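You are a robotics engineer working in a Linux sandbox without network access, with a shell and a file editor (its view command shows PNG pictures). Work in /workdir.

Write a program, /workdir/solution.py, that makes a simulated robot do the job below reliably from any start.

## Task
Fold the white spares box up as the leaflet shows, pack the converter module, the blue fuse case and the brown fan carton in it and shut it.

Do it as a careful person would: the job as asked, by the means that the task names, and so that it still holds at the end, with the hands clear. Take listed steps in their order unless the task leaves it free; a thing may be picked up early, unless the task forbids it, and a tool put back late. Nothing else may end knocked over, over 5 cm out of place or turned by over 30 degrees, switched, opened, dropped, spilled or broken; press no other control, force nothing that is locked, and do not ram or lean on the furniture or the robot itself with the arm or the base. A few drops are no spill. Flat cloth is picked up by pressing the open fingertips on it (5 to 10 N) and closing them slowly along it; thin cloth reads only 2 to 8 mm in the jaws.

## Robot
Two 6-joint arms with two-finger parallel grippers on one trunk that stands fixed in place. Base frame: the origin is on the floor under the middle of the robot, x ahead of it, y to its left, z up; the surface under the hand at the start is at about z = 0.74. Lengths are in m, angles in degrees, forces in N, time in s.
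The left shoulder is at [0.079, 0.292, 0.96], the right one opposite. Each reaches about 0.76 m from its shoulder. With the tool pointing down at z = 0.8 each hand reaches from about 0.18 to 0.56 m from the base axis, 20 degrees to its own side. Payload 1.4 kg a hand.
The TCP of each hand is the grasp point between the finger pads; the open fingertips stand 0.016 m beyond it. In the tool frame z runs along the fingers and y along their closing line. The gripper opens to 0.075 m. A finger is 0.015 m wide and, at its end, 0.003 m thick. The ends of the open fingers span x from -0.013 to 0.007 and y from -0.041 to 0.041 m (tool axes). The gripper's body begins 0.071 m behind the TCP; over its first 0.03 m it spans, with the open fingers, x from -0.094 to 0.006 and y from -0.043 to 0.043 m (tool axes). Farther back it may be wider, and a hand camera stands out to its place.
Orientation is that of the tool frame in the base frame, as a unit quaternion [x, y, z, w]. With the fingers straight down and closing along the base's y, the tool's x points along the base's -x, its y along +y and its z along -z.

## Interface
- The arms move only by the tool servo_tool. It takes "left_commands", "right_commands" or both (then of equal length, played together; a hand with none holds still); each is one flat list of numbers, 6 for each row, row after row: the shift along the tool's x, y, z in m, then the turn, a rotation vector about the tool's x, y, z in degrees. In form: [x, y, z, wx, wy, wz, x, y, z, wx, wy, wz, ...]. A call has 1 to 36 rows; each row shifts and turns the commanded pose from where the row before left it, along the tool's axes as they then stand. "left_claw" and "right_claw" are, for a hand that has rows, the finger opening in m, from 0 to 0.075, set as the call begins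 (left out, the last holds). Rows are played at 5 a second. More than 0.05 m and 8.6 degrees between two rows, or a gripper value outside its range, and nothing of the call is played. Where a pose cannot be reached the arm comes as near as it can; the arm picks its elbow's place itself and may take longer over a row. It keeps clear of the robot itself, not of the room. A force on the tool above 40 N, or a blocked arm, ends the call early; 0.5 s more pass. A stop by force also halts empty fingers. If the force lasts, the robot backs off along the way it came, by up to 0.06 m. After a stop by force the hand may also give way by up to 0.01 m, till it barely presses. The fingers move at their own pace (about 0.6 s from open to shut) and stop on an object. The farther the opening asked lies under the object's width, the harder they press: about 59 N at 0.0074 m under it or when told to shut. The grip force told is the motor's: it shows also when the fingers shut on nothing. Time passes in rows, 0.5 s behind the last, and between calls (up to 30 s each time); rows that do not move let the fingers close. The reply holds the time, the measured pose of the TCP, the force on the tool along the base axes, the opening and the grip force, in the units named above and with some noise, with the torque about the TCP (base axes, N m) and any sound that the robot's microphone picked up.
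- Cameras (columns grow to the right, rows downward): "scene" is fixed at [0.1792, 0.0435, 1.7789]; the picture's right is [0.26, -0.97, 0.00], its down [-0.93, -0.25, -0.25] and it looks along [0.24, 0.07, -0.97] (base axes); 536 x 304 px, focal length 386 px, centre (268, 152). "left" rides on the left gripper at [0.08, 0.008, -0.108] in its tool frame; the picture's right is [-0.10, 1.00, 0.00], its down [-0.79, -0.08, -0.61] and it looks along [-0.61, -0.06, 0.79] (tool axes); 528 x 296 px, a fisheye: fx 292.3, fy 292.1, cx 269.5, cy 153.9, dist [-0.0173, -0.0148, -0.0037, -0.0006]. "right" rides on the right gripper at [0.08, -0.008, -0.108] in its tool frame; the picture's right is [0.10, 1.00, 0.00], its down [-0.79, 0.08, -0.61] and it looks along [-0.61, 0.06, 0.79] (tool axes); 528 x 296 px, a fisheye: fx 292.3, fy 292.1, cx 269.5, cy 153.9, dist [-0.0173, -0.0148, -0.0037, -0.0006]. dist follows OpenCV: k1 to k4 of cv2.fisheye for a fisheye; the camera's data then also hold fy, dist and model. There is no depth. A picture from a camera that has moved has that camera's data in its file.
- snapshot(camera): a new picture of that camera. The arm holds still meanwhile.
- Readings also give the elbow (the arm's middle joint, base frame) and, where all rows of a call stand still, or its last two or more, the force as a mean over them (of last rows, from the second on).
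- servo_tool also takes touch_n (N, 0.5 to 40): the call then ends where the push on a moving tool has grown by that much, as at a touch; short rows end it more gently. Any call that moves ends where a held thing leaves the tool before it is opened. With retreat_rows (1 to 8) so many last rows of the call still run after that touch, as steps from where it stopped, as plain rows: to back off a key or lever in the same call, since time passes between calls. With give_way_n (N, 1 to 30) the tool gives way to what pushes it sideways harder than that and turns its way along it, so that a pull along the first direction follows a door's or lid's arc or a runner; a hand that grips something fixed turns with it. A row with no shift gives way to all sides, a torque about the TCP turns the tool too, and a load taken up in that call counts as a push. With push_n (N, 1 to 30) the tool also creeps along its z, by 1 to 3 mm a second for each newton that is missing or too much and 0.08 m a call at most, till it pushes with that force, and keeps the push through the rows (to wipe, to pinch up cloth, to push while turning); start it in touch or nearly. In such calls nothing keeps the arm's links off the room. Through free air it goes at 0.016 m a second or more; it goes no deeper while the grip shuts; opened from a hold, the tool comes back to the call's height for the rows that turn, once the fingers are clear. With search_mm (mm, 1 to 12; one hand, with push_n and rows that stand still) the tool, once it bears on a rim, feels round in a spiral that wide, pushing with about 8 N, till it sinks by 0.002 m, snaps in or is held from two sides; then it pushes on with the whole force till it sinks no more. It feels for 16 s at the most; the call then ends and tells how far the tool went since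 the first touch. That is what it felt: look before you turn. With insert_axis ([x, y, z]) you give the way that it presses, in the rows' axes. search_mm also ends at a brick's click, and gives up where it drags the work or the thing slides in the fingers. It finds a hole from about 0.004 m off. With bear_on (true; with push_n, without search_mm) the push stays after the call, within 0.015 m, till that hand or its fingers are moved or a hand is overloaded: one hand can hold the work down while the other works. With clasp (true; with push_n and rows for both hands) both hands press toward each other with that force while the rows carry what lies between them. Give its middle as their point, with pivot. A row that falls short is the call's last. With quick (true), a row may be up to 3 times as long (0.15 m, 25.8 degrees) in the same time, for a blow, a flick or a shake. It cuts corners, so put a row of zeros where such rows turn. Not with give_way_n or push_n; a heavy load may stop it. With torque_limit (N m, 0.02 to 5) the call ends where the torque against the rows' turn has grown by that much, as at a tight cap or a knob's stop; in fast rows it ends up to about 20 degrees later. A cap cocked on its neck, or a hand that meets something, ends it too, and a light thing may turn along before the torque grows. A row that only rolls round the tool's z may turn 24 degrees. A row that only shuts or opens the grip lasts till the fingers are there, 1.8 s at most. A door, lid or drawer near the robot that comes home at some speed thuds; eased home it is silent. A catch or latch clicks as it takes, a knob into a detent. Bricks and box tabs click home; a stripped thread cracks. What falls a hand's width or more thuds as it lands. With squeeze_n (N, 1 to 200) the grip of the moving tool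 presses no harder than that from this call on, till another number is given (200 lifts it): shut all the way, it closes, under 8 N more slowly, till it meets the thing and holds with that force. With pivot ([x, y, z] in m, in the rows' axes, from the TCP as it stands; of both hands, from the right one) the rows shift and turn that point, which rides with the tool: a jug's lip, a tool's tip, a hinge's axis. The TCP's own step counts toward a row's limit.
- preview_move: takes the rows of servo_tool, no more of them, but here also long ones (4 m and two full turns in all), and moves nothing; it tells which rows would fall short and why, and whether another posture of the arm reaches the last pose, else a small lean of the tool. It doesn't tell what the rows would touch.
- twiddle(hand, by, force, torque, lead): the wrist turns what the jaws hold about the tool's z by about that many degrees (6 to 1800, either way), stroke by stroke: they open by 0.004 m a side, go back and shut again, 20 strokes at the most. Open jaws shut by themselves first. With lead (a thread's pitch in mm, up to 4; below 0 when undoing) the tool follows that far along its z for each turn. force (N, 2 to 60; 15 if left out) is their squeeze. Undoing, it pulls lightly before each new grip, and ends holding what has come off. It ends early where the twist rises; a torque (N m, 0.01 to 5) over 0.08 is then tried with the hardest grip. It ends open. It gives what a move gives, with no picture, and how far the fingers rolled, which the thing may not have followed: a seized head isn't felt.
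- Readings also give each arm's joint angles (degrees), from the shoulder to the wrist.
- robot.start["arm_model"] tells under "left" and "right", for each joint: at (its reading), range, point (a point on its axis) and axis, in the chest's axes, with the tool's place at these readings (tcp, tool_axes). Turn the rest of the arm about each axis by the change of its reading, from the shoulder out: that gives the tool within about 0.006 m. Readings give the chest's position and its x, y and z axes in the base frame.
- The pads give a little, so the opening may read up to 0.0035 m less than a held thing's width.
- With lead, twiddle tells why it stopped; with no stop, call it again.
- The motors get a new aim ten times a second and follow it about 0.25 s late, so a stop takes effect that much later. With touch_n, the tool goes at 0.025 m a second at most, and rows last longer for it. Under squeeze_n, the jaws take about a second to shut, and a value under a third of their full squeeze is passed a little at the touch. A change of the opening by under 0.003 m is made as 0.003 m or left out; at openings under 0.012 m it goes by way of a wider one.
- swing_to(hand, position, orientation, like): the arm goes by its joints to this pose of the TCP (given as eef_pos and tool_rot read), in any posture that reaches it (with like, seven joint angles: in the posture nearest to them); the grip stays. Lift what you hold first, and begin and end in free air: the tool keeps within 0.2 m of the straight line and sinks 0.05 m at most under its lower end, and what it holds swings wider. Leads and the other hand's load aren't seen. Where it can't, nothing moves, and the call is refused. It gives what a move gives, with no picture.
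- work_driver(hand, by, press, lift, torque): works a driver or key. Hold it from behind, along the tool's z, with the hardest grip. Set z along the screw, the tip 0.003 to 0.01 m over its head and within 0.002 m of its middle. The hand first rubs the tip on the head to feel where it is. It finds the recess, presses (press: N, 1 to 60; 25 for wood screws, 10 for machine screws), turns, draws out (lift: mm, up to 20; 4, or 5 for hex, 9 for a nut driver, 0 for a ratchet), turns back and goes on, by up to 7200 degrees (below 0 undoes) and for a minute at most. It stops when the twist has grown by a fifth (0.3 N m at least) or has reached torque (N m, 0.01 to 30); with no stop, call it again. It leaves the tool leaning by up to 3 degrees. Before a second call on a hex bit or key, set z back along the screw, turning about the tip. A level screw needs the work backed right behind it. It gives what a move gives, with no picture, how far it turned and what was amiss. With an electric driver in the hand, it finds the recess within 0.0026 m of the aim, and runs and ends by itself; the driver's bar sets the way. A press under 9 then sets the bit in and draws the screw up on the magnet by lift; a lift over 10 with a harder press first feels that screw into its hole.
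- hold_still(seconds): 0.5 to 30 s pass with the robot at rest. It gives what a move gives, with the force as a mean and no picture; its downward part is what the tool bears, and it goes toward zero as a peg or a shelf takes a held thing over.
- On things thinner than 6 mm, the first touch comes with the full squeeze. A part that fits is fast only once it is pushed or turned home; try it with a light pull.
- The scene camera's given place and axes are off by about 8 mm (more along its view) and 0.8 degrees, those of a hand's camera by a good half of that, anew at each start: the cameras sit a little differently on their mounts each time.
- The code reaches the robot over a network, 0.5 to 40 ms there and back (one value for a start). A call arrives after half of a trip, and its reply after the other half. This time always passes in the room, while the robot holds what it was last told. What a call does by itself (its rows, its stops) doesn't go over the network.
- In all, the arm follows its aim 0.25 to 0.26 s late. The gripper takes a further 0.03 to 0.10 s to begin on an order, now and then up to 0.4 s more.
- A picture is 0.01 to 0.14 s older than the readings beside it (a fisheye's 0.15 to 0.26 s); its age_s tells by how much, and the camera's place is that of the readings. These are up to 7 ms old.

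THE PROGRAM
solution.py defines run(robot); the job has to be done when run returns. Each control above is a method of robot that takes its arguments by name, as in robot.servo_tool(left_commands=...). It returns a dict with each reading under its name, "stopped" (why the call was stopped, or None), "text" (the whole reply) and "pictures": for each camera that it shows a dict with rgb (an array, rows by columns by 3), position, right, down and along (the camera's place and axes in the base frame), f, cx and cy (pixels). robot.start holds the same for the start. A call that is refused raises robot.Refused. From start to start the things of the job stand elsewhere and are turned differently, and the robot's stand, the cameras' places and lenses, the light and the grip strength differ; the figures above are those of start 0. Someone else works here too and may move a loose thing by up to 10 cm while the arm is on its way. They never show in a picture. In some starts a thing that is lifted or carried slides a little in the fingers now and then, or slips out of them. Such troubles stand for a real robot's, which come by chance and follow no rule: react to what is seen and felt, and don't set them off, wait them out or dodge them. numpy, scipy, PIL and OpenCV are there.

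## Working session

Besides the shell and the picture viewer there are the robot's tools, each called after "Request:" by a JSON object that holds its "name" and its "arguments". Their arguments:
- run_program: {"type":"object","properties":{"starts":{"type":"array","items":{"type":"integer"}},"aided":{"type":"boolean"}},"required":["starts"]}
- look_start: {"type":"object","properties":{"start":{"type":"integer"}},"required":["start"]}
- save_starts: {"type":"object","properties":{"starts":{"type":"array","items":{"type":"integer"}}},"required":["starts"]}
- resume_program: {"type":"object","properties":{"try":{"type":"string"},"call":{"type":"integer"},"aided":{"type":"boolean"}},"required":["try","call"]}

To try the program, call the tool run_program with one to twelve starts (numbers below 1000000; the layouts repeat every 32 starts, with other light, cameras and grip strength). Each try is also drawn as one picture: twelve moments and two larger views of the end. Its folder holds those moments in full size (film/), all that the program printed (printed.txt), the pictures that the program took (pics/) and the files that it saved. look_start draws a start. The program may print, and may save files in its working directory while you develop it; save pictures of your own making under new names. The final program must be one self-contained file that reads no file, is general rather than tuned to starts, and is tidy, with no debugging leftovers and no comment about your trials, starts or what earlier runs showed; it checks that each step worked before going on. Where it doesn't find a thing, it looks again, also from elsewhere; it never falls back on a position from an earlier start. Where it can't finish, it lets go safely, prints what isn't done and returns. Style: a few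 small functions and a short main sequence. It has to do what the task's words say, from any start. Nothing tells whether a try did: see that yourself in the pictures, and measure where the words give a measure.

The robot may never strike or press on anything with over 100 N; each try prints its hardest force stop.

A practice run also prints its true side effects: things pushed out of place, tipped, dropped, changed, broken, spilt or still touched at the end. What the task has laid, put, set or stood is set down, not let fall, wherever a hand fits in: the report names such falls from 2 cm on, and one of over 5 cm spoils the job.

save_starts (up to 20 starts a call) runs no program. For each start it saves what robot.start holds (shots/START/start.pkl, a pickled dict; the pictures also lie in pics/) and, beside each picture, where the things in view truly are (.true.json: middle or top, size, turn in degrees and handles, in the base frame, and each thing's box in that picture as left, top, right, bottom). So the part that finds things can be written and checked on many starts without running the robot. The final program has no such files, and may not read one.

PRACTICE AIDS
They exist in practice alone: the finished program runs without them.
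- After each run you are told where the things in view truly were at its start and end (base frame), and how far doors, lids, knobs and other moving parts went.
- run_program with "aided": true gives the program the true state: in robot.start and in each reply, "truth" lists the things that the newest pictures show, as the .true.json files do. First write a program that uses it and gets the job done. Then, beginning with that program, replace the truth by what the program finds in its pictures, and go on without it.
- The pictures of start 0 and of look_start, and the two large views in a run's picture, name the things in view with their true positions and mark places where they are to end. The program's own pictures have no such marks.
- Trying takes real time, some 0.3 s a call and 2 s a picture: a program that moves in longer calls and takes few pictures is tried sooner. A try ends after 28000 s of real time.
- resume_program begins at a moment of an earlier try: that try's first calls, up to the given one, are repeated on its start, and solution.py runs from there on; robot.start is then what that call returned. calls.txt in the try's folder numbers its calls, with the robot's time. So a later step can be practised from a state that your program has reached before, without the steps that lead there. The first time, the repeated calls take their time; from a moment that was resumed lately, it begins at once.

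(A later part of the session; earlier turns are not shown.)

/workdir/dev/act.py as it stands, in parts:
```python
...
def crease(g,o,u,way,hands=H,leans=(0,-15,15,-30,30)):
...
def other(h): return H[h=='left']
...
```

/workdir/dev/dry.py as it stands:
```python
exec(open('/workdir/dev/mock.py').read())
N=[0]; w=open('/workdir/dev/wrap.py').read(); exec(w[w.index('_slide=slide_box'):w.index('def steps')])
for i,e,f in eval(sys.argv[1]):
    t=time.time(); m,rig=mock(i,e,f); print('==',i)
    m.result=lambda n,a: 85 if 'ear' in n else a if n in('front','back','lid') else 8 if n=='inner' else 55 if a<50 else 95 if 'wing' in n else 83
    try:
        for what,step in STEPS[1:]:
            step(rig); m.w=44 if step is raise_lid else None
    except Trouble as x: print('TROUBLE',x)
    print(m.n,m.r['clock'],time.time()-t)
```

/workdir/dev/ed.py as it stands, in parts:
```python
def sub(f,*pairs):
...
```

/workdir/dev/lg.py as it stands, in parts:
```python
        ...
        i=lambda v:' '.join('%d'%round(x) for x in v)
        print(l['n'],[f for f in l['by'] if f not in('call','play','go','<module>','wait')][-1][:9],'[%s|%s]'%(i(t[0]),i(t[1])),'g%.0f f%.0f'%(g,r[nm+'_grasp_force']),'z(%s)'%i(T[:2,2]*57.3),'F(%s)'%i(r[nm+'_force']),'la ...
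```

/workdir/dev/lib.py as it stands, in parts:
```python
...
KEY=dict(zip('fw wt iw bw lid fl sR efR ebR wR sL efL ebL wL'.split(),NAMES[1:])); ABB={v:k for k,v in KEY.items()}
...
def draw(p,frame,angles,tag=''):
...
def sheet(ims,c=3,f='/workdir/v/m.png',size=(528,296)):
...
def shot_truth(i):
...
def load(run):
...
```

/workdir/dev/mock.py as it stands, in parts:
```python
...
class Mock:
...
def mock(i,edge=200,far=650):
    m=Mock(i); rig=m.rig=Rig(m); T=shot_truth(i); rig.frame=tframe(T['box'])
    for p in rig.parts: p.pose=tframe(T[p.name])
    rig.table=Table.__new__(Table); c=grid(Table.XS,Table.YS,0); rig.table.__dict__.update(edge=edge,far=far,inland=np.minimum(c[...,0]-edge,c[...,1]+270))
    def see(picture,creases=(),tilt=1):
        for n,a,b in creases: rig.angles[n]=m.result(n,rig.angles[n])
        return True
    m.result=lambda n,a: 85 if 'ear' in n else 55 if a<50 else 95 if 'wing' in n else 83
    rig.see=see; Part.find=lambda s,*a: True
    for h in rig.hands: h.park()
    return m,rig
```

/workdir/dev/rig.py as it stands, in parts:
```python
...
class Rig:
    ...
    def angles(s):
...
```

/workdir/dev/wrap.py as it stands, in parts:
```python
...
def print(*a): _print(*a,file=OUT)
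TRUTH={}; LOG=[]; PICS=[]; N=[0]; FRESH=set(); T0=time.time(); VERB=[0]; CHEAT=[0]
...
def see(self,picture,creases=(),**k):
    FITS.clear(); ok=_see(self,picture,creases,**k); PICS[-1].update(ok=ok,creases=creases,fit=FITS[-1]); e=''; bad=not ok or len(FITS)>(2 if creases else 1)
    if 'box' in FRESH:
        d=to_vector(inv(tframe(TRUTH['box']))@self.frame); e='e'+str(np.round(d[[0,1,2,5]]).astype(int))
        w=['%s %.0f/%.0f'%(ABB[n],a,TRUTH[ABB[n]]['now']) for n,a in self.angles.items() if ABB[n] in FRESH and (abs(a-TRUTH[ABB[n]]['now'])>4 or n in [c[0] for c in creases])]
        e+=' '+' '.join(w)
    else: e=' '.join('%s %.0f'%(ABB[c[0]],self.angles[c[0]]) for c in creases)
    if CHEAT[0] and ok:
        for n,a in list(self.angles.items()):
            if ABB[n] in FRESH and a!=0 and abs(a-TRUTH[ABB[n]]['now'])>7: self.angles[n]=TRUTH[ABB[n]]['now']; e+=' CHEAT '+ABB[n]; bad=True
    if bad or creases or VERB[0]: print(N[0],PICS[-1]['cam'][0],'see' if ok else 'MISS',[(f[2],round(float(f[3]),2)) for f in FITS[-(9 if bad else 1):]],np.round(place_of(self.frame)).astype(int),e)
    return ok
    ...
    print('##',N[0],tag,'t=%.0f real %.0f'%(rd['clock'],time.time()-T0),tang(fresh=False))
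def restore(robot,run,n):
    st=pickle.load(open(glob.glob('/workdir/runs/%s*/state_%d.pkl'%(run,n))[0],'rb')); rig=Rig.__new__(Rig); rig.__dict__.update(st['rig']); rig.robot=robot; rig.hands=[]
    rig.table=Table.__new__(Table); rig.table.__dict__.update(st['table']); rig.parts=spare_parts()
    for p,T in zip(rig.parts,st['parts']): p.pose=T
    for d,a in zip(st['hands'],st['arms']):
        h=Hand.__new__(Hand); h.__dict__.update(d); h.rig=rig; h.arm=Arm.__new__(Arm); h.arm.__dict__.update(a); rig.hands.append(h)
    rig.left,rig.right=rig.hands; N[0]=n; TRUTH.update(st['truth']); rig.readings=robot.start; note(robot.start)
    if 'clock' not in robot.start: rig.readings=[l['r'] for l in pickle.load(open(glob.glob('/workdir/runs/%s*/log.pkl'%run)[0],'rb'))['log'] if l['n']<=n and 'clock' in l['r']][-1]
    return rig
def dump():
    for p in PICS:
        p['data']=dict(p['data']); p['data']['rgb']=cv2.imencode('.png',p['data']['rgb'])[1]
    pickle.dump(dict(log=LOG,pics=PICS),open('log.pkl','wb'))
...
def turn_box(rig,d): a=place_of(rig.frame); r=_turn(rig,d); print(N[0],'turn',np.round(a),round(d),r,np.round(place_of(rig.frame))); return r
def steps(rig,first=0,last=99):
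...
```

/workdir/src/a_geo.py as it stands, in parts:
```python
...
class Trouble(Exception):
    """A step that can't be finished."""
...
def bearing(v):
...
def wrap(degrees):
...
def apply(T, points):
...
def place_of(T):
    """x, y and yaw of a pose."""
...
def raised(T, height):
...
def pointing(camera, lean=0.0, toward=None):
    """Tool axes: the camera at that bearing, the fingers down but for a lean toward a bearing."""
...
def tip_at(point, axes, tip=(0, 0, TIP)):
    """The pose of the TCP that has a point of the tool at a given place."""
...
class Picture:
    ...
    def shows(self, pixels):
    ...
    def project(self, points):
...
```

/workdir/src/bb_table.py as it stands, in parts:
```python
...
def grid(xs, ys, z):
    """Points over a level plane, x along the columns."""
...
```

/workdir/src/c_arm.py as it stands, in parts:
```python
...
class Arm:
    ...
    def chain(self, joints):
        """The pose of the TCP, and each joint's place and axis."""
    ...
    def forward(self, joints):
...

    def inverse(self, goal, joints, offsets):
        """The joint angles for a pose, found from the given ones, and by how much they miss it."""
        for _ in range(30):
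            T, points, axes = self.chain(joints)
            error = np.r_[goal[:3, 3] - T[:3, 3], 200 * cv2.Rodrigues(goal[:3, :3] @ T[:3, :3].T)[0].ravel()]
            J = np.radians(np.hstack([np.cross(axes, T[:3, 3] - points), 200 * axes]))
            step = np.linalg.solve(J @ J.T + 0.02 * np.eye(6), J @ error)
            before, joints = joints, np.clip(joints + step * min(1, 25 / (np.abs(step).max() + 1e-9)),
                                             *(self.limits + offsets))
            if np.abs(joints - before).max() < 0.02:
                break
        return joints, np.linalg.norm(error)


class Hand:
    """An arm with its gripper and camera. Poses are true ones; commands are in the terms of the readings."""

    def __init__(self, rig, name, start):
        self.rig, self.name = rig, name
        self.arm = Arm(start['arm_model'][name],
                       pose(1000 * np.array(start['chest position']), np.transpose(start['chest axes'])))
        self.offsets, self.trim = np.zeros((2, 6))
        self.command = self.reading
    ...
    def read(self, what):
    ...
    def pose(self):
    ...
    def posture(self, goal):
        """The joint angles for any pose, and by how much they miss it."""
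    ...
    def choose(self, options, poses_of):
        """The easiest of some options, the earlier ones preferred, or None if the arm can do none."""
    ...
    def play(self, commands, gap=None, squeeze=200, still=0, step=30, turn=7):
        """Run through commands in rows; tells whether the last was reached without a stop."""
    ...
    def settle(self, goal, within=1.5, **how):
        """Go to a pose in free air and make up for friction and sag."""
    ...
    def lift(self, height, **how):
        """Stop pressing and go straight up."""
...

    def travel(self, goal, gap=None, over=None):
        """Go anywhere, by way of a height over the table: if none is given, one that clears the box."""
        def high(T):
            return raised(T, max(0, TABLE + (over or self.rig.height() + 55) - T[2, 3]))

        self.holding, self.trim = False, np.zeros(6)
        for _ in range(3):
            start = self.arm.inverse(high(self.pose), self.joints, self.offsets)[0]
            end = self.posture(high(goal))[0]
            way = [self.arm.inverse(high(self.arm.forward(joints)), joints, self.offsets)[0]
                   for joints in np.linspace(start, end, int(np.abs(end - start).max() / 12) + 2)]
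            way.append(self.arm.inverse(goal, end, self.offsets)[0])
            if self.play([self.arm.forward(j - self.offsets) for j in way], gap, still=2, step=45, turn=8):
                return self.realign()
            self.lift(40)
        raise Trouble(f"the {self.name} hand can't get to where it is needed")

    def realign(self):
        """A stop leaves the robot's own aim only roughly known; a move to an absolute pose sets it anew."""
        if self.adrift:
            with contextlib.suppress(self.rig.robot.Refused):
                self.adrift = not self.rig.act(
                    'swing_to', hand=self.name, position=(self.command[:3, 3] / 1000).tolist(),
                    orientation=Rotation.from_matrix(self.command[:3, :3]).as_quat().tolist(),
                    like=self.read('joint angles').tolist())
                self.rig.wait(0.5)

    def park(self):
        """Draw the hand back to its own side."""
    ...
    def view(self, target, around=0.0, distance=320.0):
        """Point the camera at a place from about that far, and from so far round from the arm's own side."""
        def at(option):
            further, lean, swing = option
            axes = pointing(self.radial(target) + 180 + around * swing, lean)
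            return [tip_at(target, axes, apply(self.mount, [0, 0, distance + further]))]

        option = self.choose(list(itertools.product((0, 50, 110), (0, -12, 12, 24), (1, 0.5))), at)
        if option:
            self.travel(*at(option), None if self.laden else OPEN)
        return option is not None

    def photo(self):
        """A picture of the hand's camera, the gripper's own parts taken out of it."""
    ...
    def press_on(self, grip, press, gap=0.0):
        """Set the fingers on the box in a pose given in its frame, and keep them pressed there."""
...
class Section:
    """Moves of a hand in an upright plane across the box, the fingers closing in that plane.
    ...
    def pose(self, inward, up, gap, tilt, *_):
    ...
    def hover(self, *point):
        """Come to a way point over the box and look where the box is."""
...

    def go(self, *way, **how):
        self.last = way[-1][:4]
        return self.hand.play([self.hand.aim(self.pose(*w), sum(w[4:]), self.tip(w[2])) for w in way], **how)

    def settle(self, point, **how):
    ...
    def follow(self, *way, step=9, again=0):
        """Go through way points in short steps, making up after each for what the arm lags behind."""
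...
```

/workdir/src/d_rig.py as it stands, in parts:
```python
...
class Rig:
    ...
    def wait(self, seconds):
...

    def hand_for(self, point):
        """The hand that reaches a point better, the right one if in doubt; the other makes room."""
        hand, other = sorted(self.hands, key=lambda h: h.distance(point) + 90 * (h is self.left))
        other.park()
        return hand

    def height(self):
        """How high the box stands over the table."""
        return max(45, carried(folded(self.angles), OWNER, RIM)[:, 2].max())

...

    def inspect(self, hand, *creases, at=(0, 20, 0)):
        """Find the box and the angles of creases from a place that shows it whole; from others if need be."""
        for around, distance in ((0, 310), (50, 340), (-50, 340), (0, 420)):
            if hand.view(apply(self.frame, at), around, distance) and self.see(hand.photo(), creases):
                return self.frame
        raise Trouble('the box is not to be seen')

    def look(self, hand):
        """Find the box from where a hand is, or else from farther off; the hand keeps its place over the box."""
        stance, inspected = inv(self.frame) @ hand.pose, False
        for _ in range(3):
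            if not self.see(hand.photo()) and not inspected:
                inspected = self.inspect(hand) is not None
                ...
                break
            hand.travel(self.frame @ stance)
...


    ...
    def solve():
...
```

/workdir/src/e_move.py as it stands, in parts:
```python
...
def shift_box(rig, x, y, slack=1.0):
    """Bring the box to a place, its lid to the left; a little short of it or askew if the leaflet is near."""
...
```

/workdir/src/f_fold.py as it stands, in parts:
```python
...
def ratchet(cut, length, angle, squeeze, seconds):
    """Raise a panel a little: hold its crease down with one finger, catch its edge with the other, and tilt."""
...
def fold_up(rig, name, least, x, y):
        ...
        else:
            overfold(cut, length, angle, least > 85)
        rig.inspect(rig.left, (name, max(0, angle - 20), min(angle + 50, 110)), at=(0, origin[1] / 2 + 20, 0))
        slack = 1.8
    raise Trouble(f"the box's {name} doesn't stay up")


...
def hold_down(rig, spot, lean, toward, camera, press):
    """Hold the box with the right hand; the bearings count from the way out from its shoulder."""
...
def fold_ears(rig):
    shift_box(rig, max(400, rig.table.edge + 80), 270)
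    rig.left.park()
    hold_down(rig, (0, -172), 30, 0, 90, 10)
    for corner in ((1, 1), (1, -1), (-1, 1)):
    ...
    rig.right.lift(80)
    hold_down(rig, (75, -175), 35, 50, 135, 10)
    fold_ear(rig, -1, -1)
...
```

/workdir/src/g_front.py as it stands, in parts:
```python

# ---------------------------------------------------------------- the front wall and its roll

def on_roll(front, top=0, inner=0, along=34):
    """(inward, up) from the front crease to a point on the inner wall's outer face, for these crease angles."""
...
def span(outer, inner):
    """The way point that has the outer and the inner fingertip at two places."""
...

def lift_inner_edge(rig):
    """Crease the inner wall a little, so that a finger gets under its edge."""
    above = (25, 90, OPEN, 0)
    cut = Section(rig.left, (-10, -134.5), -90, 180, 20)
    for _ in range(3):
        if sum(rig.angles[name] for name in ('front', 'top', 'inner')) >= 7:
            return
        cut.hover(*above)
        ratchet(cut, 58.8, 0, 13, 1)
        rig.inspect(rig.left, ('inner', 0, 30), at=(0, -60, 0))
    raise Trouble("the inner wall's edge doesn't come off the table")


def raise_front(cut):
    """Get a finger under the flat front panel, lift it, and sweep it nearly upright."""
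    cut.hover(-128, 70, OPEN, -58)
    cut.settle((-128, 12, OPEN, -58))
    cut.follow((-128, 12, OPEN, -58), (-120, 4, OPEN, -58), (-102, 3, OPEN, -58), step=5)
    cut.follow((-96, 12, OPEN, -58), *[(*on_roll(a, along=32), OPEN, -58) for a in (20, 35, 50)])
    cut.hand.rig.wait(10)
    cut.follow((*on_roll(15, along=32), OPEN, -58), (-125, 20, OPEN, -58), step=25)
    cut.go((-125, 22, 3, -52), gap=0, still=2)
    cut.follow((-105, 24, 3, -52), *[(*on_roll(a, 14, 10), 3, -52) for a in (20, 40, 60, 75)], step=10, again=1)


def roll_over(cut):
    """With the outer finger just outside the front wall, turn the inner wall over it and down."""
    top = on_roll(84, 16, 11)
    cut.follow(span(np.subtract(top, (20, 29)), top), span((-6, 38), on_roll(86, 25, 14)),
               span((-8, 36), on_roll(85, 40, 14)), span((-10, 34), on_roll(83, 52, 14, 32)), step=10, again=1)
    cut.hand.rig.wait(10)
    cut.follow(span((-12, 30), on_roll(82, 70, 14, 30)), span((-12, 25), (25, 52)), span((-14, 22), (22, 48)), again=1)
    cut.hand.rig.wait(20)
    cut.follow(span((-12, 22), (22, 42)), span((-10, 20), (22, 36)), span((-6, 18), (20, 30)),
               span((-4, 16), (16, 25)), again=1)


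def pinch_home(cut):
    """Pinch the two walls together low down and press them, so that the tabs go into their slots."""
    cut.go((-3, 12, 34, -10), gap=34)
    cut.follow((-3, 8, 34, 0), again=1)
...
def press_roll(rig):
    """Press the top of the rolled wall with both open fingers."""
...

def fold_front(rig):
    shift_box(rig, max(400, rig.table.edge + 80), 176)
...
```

```bash
cd /workdir; sed -i "s/not in('call','play','go','<module>','wait')\]\[-1\]\[:9\]/not in('call','play','go','<module>','wait','act')][-1][:6]/" dev/lg.py; cat > dev/lj.py <<'E'
"""lj.py run first last: both tips in the base frame"""
exec(open('/workdir/dev/lib.py').read())
i=lambda v:' '.join('%d'%round(x) for x in v)
for l in pickle.load(open(glob.glob('/workdir/runs/%s*/log.pkl'%sys.argv[1])[0],'rb'))['log']:
    if int(sys.argv[2])<=l['n']<=int(sys.argv[3]) and 'clock' in l['r']:
        r=l['r']; print(l['n'],[f for f in l['by'] if f not in('call','play','go','<module>','wait','act')][-1][:6],'box',i(place_of(l['frame'])),*['%s[%s] z(%s) c%d g%d F(%s)'%(n[0],i(apply(T,FINGERTIP)-Z*TABLE),i(T[:2,2]*57.3),bearing(T[:,0]),1000*r[n+'_finger_gap'],i(r[n+'_force'])) for n,T in zip(('left','right'),l['poses']) if n[0] in sys.argv[4]],'STOP' if r.get('stopped') else '')
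E
python3 dev/lj.py 083_start0 449 466 lr | awk 'NR<9||NR%3==0'; echo; python3 dev/lj.py 083_start7 605 608 l; echo; python3 dev/lj.py 083_start18 1150 1159 r; echo;  python3 dev/lj.py 083_start0 1162 1170 r;  grep -h "^122[46] STOP" runs/083_start28/out.txt | cut -c1-220; python3 dev/lj.py 083_start28 1221 1224 r
```

```text
449 fold_e box 405 267 2 l[333 344 93] z(5 0) c-176 g30 F(-1 1 -1) r[401 88 -2] z(18 20) c137 g0 F(-1 -1 11) 
451 lift box 406 268 2 l[333 344 93] z(5 0) c-176 g30 F(1 1 -1) r[400 85 73] z(18 20) c137 g0 F(0 1 -2) 
452 travel box 406 268 2 l[333 344 94] z(5 0) c-176 g30 F(0 -1 -1) r[490 98 99] z(0 34) c178 g74 F(-4 -2 0) 
454 travel box 406 268 2 l[333 344 94] z(5 0) c-176 g30 F(0 0 0) r[334 150 65] z(12 20) c-120 g74 F(2 3 0) 
456 travel box 406 268 2 l[333 344 94] z(5 0) c-176 g30 F(1 0 0) r[400 103 85] z(3 23) c-95 g74 F(0 0 1) 
458 travel box 404 265 2 l[333 344 94] z(5 0) c-176 g30 F(0 1 -1) r[483 94 97] z(1 34) c177 g74 F(3 2 1) 
460 settle box 412 268 1 l[333 344 94] z(5 0) c-176 g30 F(0 0 0) r[493 98 21] z(0 34) c177 g0 F(-4 -1 1) 
461 settle box 412 268 1 l[333 344 94] z(5 0) c-176 g30 F(0 0 -1) r[493 100 25] z(0 35) c177 g0 F(-7 -5 5) 
462 settle box 412 268 1 l[333 344 94] z(5 0) c-176 g30 F(0 0 0) r[483 99 20] z(-3 37) c178 g0 F(-4 -2 0) STOP
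465 press_ box 412 268 1 l[333 344 94] z(5 0) c-176 g30 F(0 0 1) r[462 72 -6] z(-7 30) c177 g0 F(6 3 -1) STOP

605 travel box 385 50 -1 l[299 140 118] z(0 1) c144 g74 F(1 -2 0) 
607 travel box 392 87 -5 l[485 375 5] z(-11 -2) c-168 g0 F(1 0 2) STOP
608 lift box 392 87 -5 l[485 375 24] z(-11 -2) c-168 g0 F(-3 -1 -1) 

1150 put_in box 406 31 0 r[402 6 12] z(-1 23) c-89 g48 F(-1 -2 5) 
1151 put_in box 406 31 0 r[401 7 13] z(-1 23) c-90 g60 F(-1 -1 0) 
1152 lift box 406 31 0 r[400 4 98] z(-1 22) c-90 g60 F(0 0 -1) 
1153 travel box 406 31 0 r[379 -33 104] z(0 1) c-138 g74 F(-1 0 0) 
1155 travel box 406 31 0 r[347 -122 105] z(0 1) c-146 g74 F(0 0 0) 
1157 travel box 406 31 0 r[498 -140 -4] z(-5 -2) c-162 g74 F(-14 -3 7) STOP
1158 lift box 406 31 0 r[505 -138 -13] z(-4 -1) c-162 g74 F(0 0 -1) STOP
1159 travel box 406 31 0 r[490 -144 -15] z(-7 -2) c-162 g74 F(0 0 0) 

1162 pick_u box 411 17 -3 r[411 -149 7] z(0 0) c106 g49 F(0 0 0) 
1163 pick_u box 411 17 -3 r[408 -151 31] z(-1 0) c106 g49 F(0 0 0) 
1164 travel box 411 17 -3 r[408 -13 85] z(0 1) c-93 g49 F(-2 -3 -1) 
1166 travel box 411 17 -3 r[331 -48 133] z(0 0) c-136 g49 F(0 0 0) 
1168 travel box 410 17 -3 r[385 -34 5] z(-7 -14) c-91 g50 F(2 1 5) STOP
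1169 lift box 410 17 -3 r[384 -31 27] z(-8 -12) c-91 g50 F(3 3 -2) 
1170 travel box 410 17 -3 r[430 2 0] z(0 -8) c-94 g49 F(-6 -5 8) STOP
1224 STOP right hand out of reach, approached as far as the arm canrow 14 (row 14: the arm would meet the other arm ['view:690', 'travel:659', 'play:622']
1226 STOP right hand out of reach, approached as far as the arm canrow 2 (row 2: the arm would meet the other arm ['view:690', 'travel:659', 'play:622']
1221 travel box 407 44 -4 r[259 -460 243] z(0 0) c139 g74 F(0 -1 0) 
1224 travel box 407 44 -4 r[379 -98 215] z(1 0) c-146 g74 F(-1 0 0) 
```

```bash
cd /workdir; cat > dev/t_tr.py <<'E'
exec(open('/workdir/dev/lib.py').read())
run,n,k=sys.argv[1],int(sys.argv[2]),int(sys.argv[3])
log={l['n']:l for l in pickle.load(open(glob.glob('/workdir/runs/%s*/log.pkl'%run)[0],'rb'))['log']}
st=pickle.load(open(sorted(glob.glob('/workdir/runs/%s*/state_*.pkl'%run))[0],'rb'))
a=Arm.__new__(Arm); a.__dict__.update(st['arms'][k]); print('limits',a.limits,st['hands'][k]['offsets'])
for m in range(n-3,n+1):
    l=log[m]
    if 'clock' in l['r']: print(m,np.array(l['r'][('left','right')[k]+'_joint angles'])[JOINTS],'cmd',l['cmds'][k][:3,3],l['cmds'][k][:3,2].round(2),l['r']['stopped'] and l['r']['stopped'][:22])
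E
python3 dev/t_tr.py 083_start7 607 0; python3 dev/t_tr.py 083_start18 1157 1;  python3 dev/t_tr.py 083_start0 1168 1; grep "^606\|^607" runs/083_start7/out.txt | cut -c1-150
```

```text
limits [[-148.  -88.    2.  -88.    2. -118.]
 [ 173.  118.  175.   88.  178.  118.]] [ 1.9  0.1 -0.2  0.   2.3  1.9]
604 [33.3 52.9 65.6 62.2 89.9  6.2] cmd [414.6  58.3 819.4] [-0. -0. -1.] None
605 [ 32.4  17.5 109.   53.7  88.2  -2.7] cmd [302.4 143.8 876.3] [-0. -0. -1.] None
607 [-12.1  74.3  39.4  77.2  87.8  -0.9] cmd [397.5 364.9 573.9] [-0.5 -0.1 -0.9] stopped in row 21 (lef
limits [[-148.  -88.    2.  -88.    2. -118.]
 [ 173.  118.  175.   88.  178.  118.]] [-0.3  1.1 -0.1  2.2 -1.5 -1.1]
1155 [32.1 27.2 96.7 52.5 91.2 -0.3] cmd [ 356.2 -120.1  861.8] [ 0.1  0.  -1. ] None
1157 [20.  82.7 20.7 79.  91.1  2.9] cmd [ 381.8 -179.7  574. ] [-0.4 -0.2 -0.9] stopped in row 20 (rig
limits [[-148.  -88.    2.  -88.    2. -118.]
 [ 173.  118.  175.   88.  178.  118.]] [-0.8  0.6  0.8  4.3 -0.8 -4.1]
1166 [43.8 32.8 81.3 59.8 90.7  3.2] cmd [347.2 -29.7 886.5] [ 0.1  0.1 -1. ] None
1168 [ 46.2  71.4  45.   73.   95.7 -37.3] cmd [332.4 -75.  570.1] [-0.3 -0.3 -0.9] stopped in row 23 (rig
606 l see [(106, 0.54), (196, 0.92)] [392  87  -5] e[-4 -8  1 -1] fw 47/42 iw 67/71 ebR 89/84
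607 STOP stopped in row 21 (left hand): the force on the tool passed its limit at 46 N (the readings are from after the stop) ['stroke:948', 'travel:6
```

```bash
cd /workdir; cat > dev/t_tr.py <<'E'
exec(open('/workdir/dev/mock.py').read())
w=open('/workdir/dev/wrap.py').read(); exec(w[w.index('def restore'):w.index('def dump')]); N=[0]; TRUTH={}; note=lambda r:0
L=pickle.load(open('/workdir/runs/083_start7/log.pkl','rb')); log={l['n']:l for l in L['log']}
m=Mock(7); m.start=dict(log[605]['r']); m.r=dict(m.start); rig=m.rig=restore(m,'083_start7',598); rig.frame=log[607]['frame']; rig.angles=L['pics'][-1]['angles']; rig.left.command=log[605]['cmds'][0]
print(rig.height())
_i=Arm.inverse
def inverse(s,g,j,o):
    r=_i(s,g,j,o)
    if r[1]>2: print('miss',g[:3,3],g[:3,2].round(2),j,r[0],round(r[1]))
    return r
_t=Hand.travel
def travel(s,*a,**k):
    Arm.inverse=inverse; _t(s,*a,**k); sys.exit()
Hand.travel=travel
turn_box(rig,5)
E
python3 dev/t_tr.py | head
```

```text
71.81748176133557
miss [526.3 381.2 866.8] [ 0.  0. -1.] [-9.9 25.  85.  60.  90.   1.2] [-9.9 73.  14.6 88.  90.   1.1] 22
miss [541.9 383.9 866.8] [ 0.1  0.  -1. ] [-9.9 73.  14.6 88.  90.   1.1] [-9.9 72.9 14.1 88.  90.   1.1] 2
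```

```bash
cd /workdir; grep -h "^table\|^conv" runs/083_start0/out.txt; python3 - <<'E'
exec(open('/workdir/dev/lib.py').read())
T=shot_truth(0); print({k:(t['centre'],t.get('size'),t['yaw']) for k,t in T.items() if k not in KEY and 'box' not in k})
L=load('083_start0'); ims=[]
for p in L['pics']:
    if p['n'] in(453,455,459): ims.append(draw(p['pic'],*p['fit'][:2],str(p['n'])))
sheet(ims,3,size=(440,247))
for l in L['log']:
    if l['n'] in(460,461,462,463): print(np.array(l['r']['right_joint angles']),l['r']['right_elbow'],l['cmds'][1][:3,3],l['r']['right_eef_pos'])
E
```

```text
converter [550. -87.  48.]/[ 571.  -81. -130.] blue [ 385. -314.   59.]/[ 406. -308. -120.] brown [ 411. -153.   17.]/[ 434. -145.   18.]
table 215.0 600.0
converter [ 536. -115.   50.]/[ 558. -105. -130.] blue [ 385. -314.   59.]/[ 406. -308. -120.] brown [ 411. -153.   17.]/[ 434. -145.   18.]
{'converter module': ([0.571, -0.081, 0.749], [0.076, 0.044, 0.018], -130.0), 'blue fuse case': ([0.406, -0.308, 0.749], [0.07, 0.045, 0.019], -120.0), 'brown fan carton': ([0.434, -0.145, 0.749], [0.05, 0.05, 0.018], 18.0)}
[32.2 79.8  0.  28.8 44.9 60.8 43.8] [0.2969, -0.151, 1.007] [504.3 104.4 780.4] [0.5058, 0.1073, 0.7884]
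[31.9 79.9  0.  28.7 44.5 59.2 44.2] [0.2979, -0.1521, 1.006] [503.  101.6 774.8] [0.5057, 0.1087, 0.7921]
[31.4 80.1  0.  31.  43.6 55.2 44.9] [0.2991, -0.1539, 1.005] [490.2  90.9 749.8] [0.4966, 0.1072, 0.7859]
[32.5 79.8  0.  31.  50.  60.4 43.8] [0.2961, -0.1502, 1.0069] [481.7  78.6 736.6] [0.48, 0.0963, 0.7735]
```

View /workdir/v/m.png

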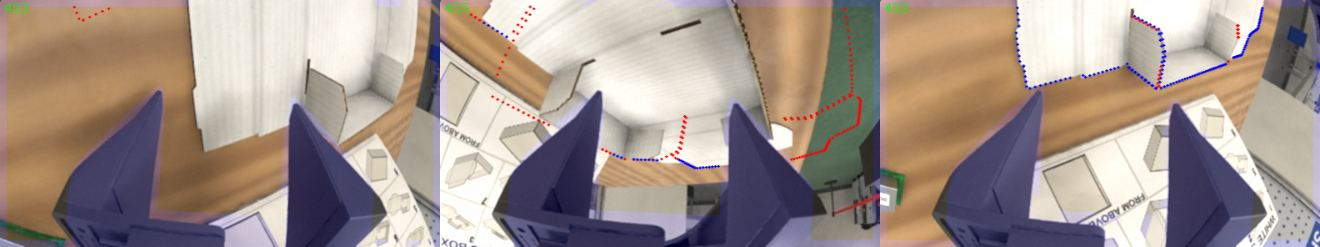

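```bash
cd /workdir
python3 - <<'E'
exec(open('/workdir/dev/ed.py').read())
cut('src/c_arm.py','    def inverse(self','class Hand','''    def inverse(self, goal, joints, offsets, lever=200):
        """The joint angles for a pose, found from the given ones, and by how much they miss it.

        A miss in orientation counts as the way that the end of the lever goes.
        """
        for _ in range(50):
            T, points, axes = self.chain(joints)
            error = np.r_[goal[:3, 3] - T[:3, 3], lever * cv2.Rodrigues(goal[:3, :3] @ T[:3, :3].T)[0].ravel()]
            J, miss = np.radians(np.hstack([np.cross(axes, T[:3, 3] - points), lever * axes])), np.linalg.norm(error)
            for _ in range(2):
                step = np.linalg.solve(J @ J.T + (0.01 + miss / 12) * np.eye(6), J @ error)
                allowed = np.clip(joints + step, *(self.limits + offsets))
                J[(allowed == joints) & (step != 0)] = 0
            before, joints = joints, allowed
            if np.abs(joints - before).max() < 0.02:
                break
        return joints, miss


''')
cut('src/c_arm.py','    def travel(self','    def realign','''    def travel(self, goal, gap=None, over=None):
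        """Go anywhere, by way of a height over the table: if none is given, one that clears the box."""
        def high(joints):
            T = self.arm.forward(joints)
            T = raised(T, max(0, TABLE + (over or self.rig.height() + 55) - T[2, 3]))
            joints, miss = self.arm.inverse(T, joints, self.offsets)
            return joints if miss < 1 else self.arm.inverse(T, joints, self.offsets, 40)[0]

        self.holding, self.trim = False, np.zeros(6)
        last = self.posture(goal)[0]
        for _ in range(3):
            start, end = high(self.joints), high(last)
            way = [*map(high, np.linspace(start, end, int(np.abs(end - start).max() / 12) + 2)), last]
            if self.play([self.arm.forward(j - self.offsets) for j in way], gap, still=2, step=45, turn=8):
                return self.realign()
            self.lift(40)
        raise Trouble(f"the {self.name} hand can't get to where it is needed")

''')
sub('src/c_arm.py',('''        option = self.choose(list(itertools.product((0, 50, 110), (0, -12, 12, 24), (1, 0.5))), at)
''','''        lowest = TABLE + self.rig.height() + 40
        options = itertools.product((0, 50, 110, 180), (0, -12, 12, 24), (1, 0.5))
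        option = self.choose([option for option in options if at(option)[0][2, 3] > lowest], at)
'''),
('''    def go(self, *way, **how):
        self.last''','''    def review(self, point, *creases):
        """Draw back to a way point and look what has become of some creases."""
        hand, rig = self.hand, self.hand.rig
        hand.travel(self.pose(*point), OPEN)
        if not rig.see(hand.photo(), creases):
            rig.inspect(hand, *creases, sideways=True)

    def go(self, *way, **how):
        self.last'''))
cut('src/d_rig.py','    def hand_for','    def height','''    def other(self, hand):
        return self.left if hand is self.right else self.right

    def hand_for(self, point):
        """The right hand, or the left for a point that is too far from it; the other makes room."""
        hand = self.right if self.right.distance(point) < max(620, self.left.distance(point) + 50) else self.left
        self.other(hand).park()
        return hand

''')
cut('src/d_rig.py','    def inspect','    def look','''    def inspect(self, hand, *creases, at=(0, 20, 0), sideways=False):
        """Find the box and the angles of creases from a place that shows it whole; from others if need be."""
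        if not self.other(hand).holding:
            self.other(hand).park()
        views = [(0, 310), (-60, 340), (60, 340), (0, 420)]
        for around, distance in views[1:] + views[:1] if sideways else views:
            if hand.view(apply(self.frame, at), around, distance) and self.see(hand.photo(), creases):
                return self.frame
        raise Trouble('the box is not to be seen')

''')
sub('src/f_fold.py',("        rig.inspect(rig.left, (name, max(0, angle - 20), min(angle + 50, 110)), at=(0, origin[1] / 2 + 20, 0))\n","        cut.review((30, 120, OPEN, 0), (name, max(0, angle - 15), min(angle + 50, 110)))\n"),
("hold_down(rig, (75, -175), 35, 50, 135, 10)","hold_down(rig, (55, -175), 42, 40, 220, 10)"),
("    shift_box(rig, max(400, rig.table.edge + 80), 270)\n    rig.left.park()\n","    shift_box(rig, max(400, rig.table.edge + 80), 270)\n    rig.left.park()\n"))
cut('src/g_front.py','def lift_inner_edge','def pinch_home','''def lift_inner_edge(rig):
    """Crease the inner wall a little, so that a finger gets under its edge."""
    cut = Section(rig.left, (-10, -134.5), -90, 180, 20)
    for _ in range(3):
        cut.hover(25, 90, OPEN, 0)
        ratchet(cut, 58.8, 0, 13, 1)
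        cut.review((25, 110, OPEN, 0), ('inner', 0, 30))
        if rig.angles['inner'] >= 5:
            return
    raise Trouble("the inner wall's edge doesn't come off the table")


def hold_floor(rig):
    rig.left.press_on(tip_at([-10, 35, CARD], pointing(180, 15, -90)), 22)


def wedge_under(cut):
    """Slide the outer finger under the inner wall's raised edge."""
    cut.hover(-128, 70, OPEN, WEDGE)
    cut.settle((-128, 12, OPEN, WEDGE))
    cut.follow((-120, 4, OPEN, WEDGE), (-102, 3, OPEN, WEDGE), step=5)


def crease_front(rig, cut):
    """Lift the whole front panel, so that its wall stays a little off the table."""
    hold_floor(rig)
    wedge_under(cut)
    cut.follow((-96, 12, OPEN, WEDGE), *[(*on_roll(angle, along=32), OPEN, WEDGE) for angle in (20, 40, 60)], step=12)
    rig.wait(10)
    cut.go((*on_roll(35, along=32), OPEN, WEDGE), (-135, 50, OPEN, WEDGE), (-200, 70, OPEN, WEDGE))
    rig.angles.update(front=26.0, top=7.0, inner=7.0)


def crease_top(rig, cut):
    """With the front wall held flat, turn the rest far over; unless that crease is the softer, the roll jams."""
    rig.left.press_on(tip_at([-20, -117, CARD], pointing(180, 36, -90)), 22)
    rig.angles.update(front=0.0)
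    wedge_under(cut)
    cut.follow((-92, 9, OPEN, WEDGE), (*on_roll(0, 20, 12, 24), 60, WEDGE),
               *[(*on_roll(0, angle, 12, 24), 36, WEDGE) for angle in (40, 60, 80, 95, 108)], again=1)
    rig.wait(30)
    cut.go((*on_roll(0, 80, 12, 24), 36, WEDGE), (*on_roll(0, 50, 12, 24), 36, WEDGE))
    cut.go((-85, 18, 60, WEDGE), (-130, 25, 60, WEDGE), (-200, 70, 60, WEDGE), gap=60)
    rig.left.lift(70)
    rig.angles.update(front=22.0, top=62.0, inner=8.0)


def roll_over(cut):
    """Push the front wall up with the outer finger, then bring the inner wall down with the other."""
    def on_wall(angle):
        return -42 * cos(angle) - 2 * sin(angle), CARD / 2 + 42 * sin(angle) - 2 * cos(angle), OPEN, WEDGE

    cut.hover(-100, 70, OPEN, WEDGE)
    cut.settle((-80, 12, OPEN, WEDGE))
    cut.follow((-60, 6, OPEN, WEDGE), (-45, 7, OPEN, WEDGE), *map(on_wall, (25, 45, 65, 84)), step=10)
    cut.follow(span((-6, 40), (21, 80)), span((-7, 36), (21, 66)), span((-8, 32), (21, 57)),
               span((-10, 26), (22, 50)), again=1)
    cut.hand.rig.wait(10)
    cut.follow(span((-11, 22), (22, 42)), span((-10, 20), (22, 36)), span((-6, 18), (20, 30)),
               span((-4, 16), (16, 25)), again=1)


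''')
sub('src/g_front.py',("def on_roll(","WEDGE = -58   # the tilt of the tool that gets one finger under a low panel\n\n\ndef on_roll("),("its roll\n\nWEDGE","its roll\n\nWEDGE"))
cut('src/g_front.py','def fold_front',None,'''def front_stands(rig):
    """Whether the front wall has stayed up: no card shows over the table just outside it."""
    rig.inspect(rig.left, at=(0, -90, 0))
    picture = rig.left.photo()
    pixels = picture.project(apply(rig.frame, grid(np.arange(-80, 81, 4), [-95, -100, -105], 20)))
    kinds = map_coordinates(picture.kinds(1.0), [pixels[..., 1], pixels[..., 0]], order=0)
    return kinds[picture.shows(pixels)].sum() < 0


def fold_front(rig):
    shift_box(rig, max(400, rig.table.edge + 80), 176)
    lift_inner_edge(rig)
    cut = Section(rig.right, (-10, -81.5), -90, 180, 20, 'outer')
    crease_front(rig, cut)
    crease_top(rig, cut)
    for _ in range(3):
        hold_floor(rig)
        roll_over(cut)
        pinch_home(cut)
        loose = dict(rig.angles, front=52.0, top=55.0, inner=70.0)
        rig.angles.update({name: 89.0 for name in NAMES[1:] if name.startswith(('front', 'top', 'inner', 'side', 'back '))})
        rig.right.park()
        rig.left.lift(90)
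        press_roll(rig)
        if front_stands(rig):
            return
        rig.angles = loose
    raise Trouble("the front wall's tabs don't catch")
''')
sub('dev/wrap.py',("ABB[n] in FRESH and a!=0 and","ABB[n] in FRESH and a!=0 and n not in('front','top','inner') and"),
("        w=['%s %.0f/%.0f'%(ABB[n],a,TRUTH[ABB[n]]['now']) for n,a in self.angles.items() if ABB[n] in FRESH and (abs(a-TRUTH[ABB[n]]['now'])>4","        w=['%s %.0f/%.0f'%(ABB[n],a,TRUTH[ABB[n]]['now']) for n,a in self.angles.items() if ABB[n] in FRESH and (abs(a-TRUTH[ABB[n]]['now'])>9"))
sub('dev/mock.py',("    rig.see=see;","    globals()['front_stands']=lambda rig: True\n    rig.see=see;"))
E
python3 dev/dry.py '(18,265,750),(7,350,750),(28,160,550)' 2>&1 | grep -v "^0 " | cut -c1-200 | tail -20
cat > solution.py <<'E'
exec(open('/workdir/dev/wrap.py').read())
def main(robot):
    CHEAT[0]=1; rig=restore(robot,'083_start18',476); steps(rig,4,5)
E
```

```text
== 18
TROUBLE the converter module is not to be found
435 1139.4999999999977 4.2530317306518555
== 7
TROUBLE the converter module is not to be found
453 1166.2999999999984 4.471918106079102
== 28
TROUBLE the converter module is not to be found
455 1170.2999999999981 4.944385290145874
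```

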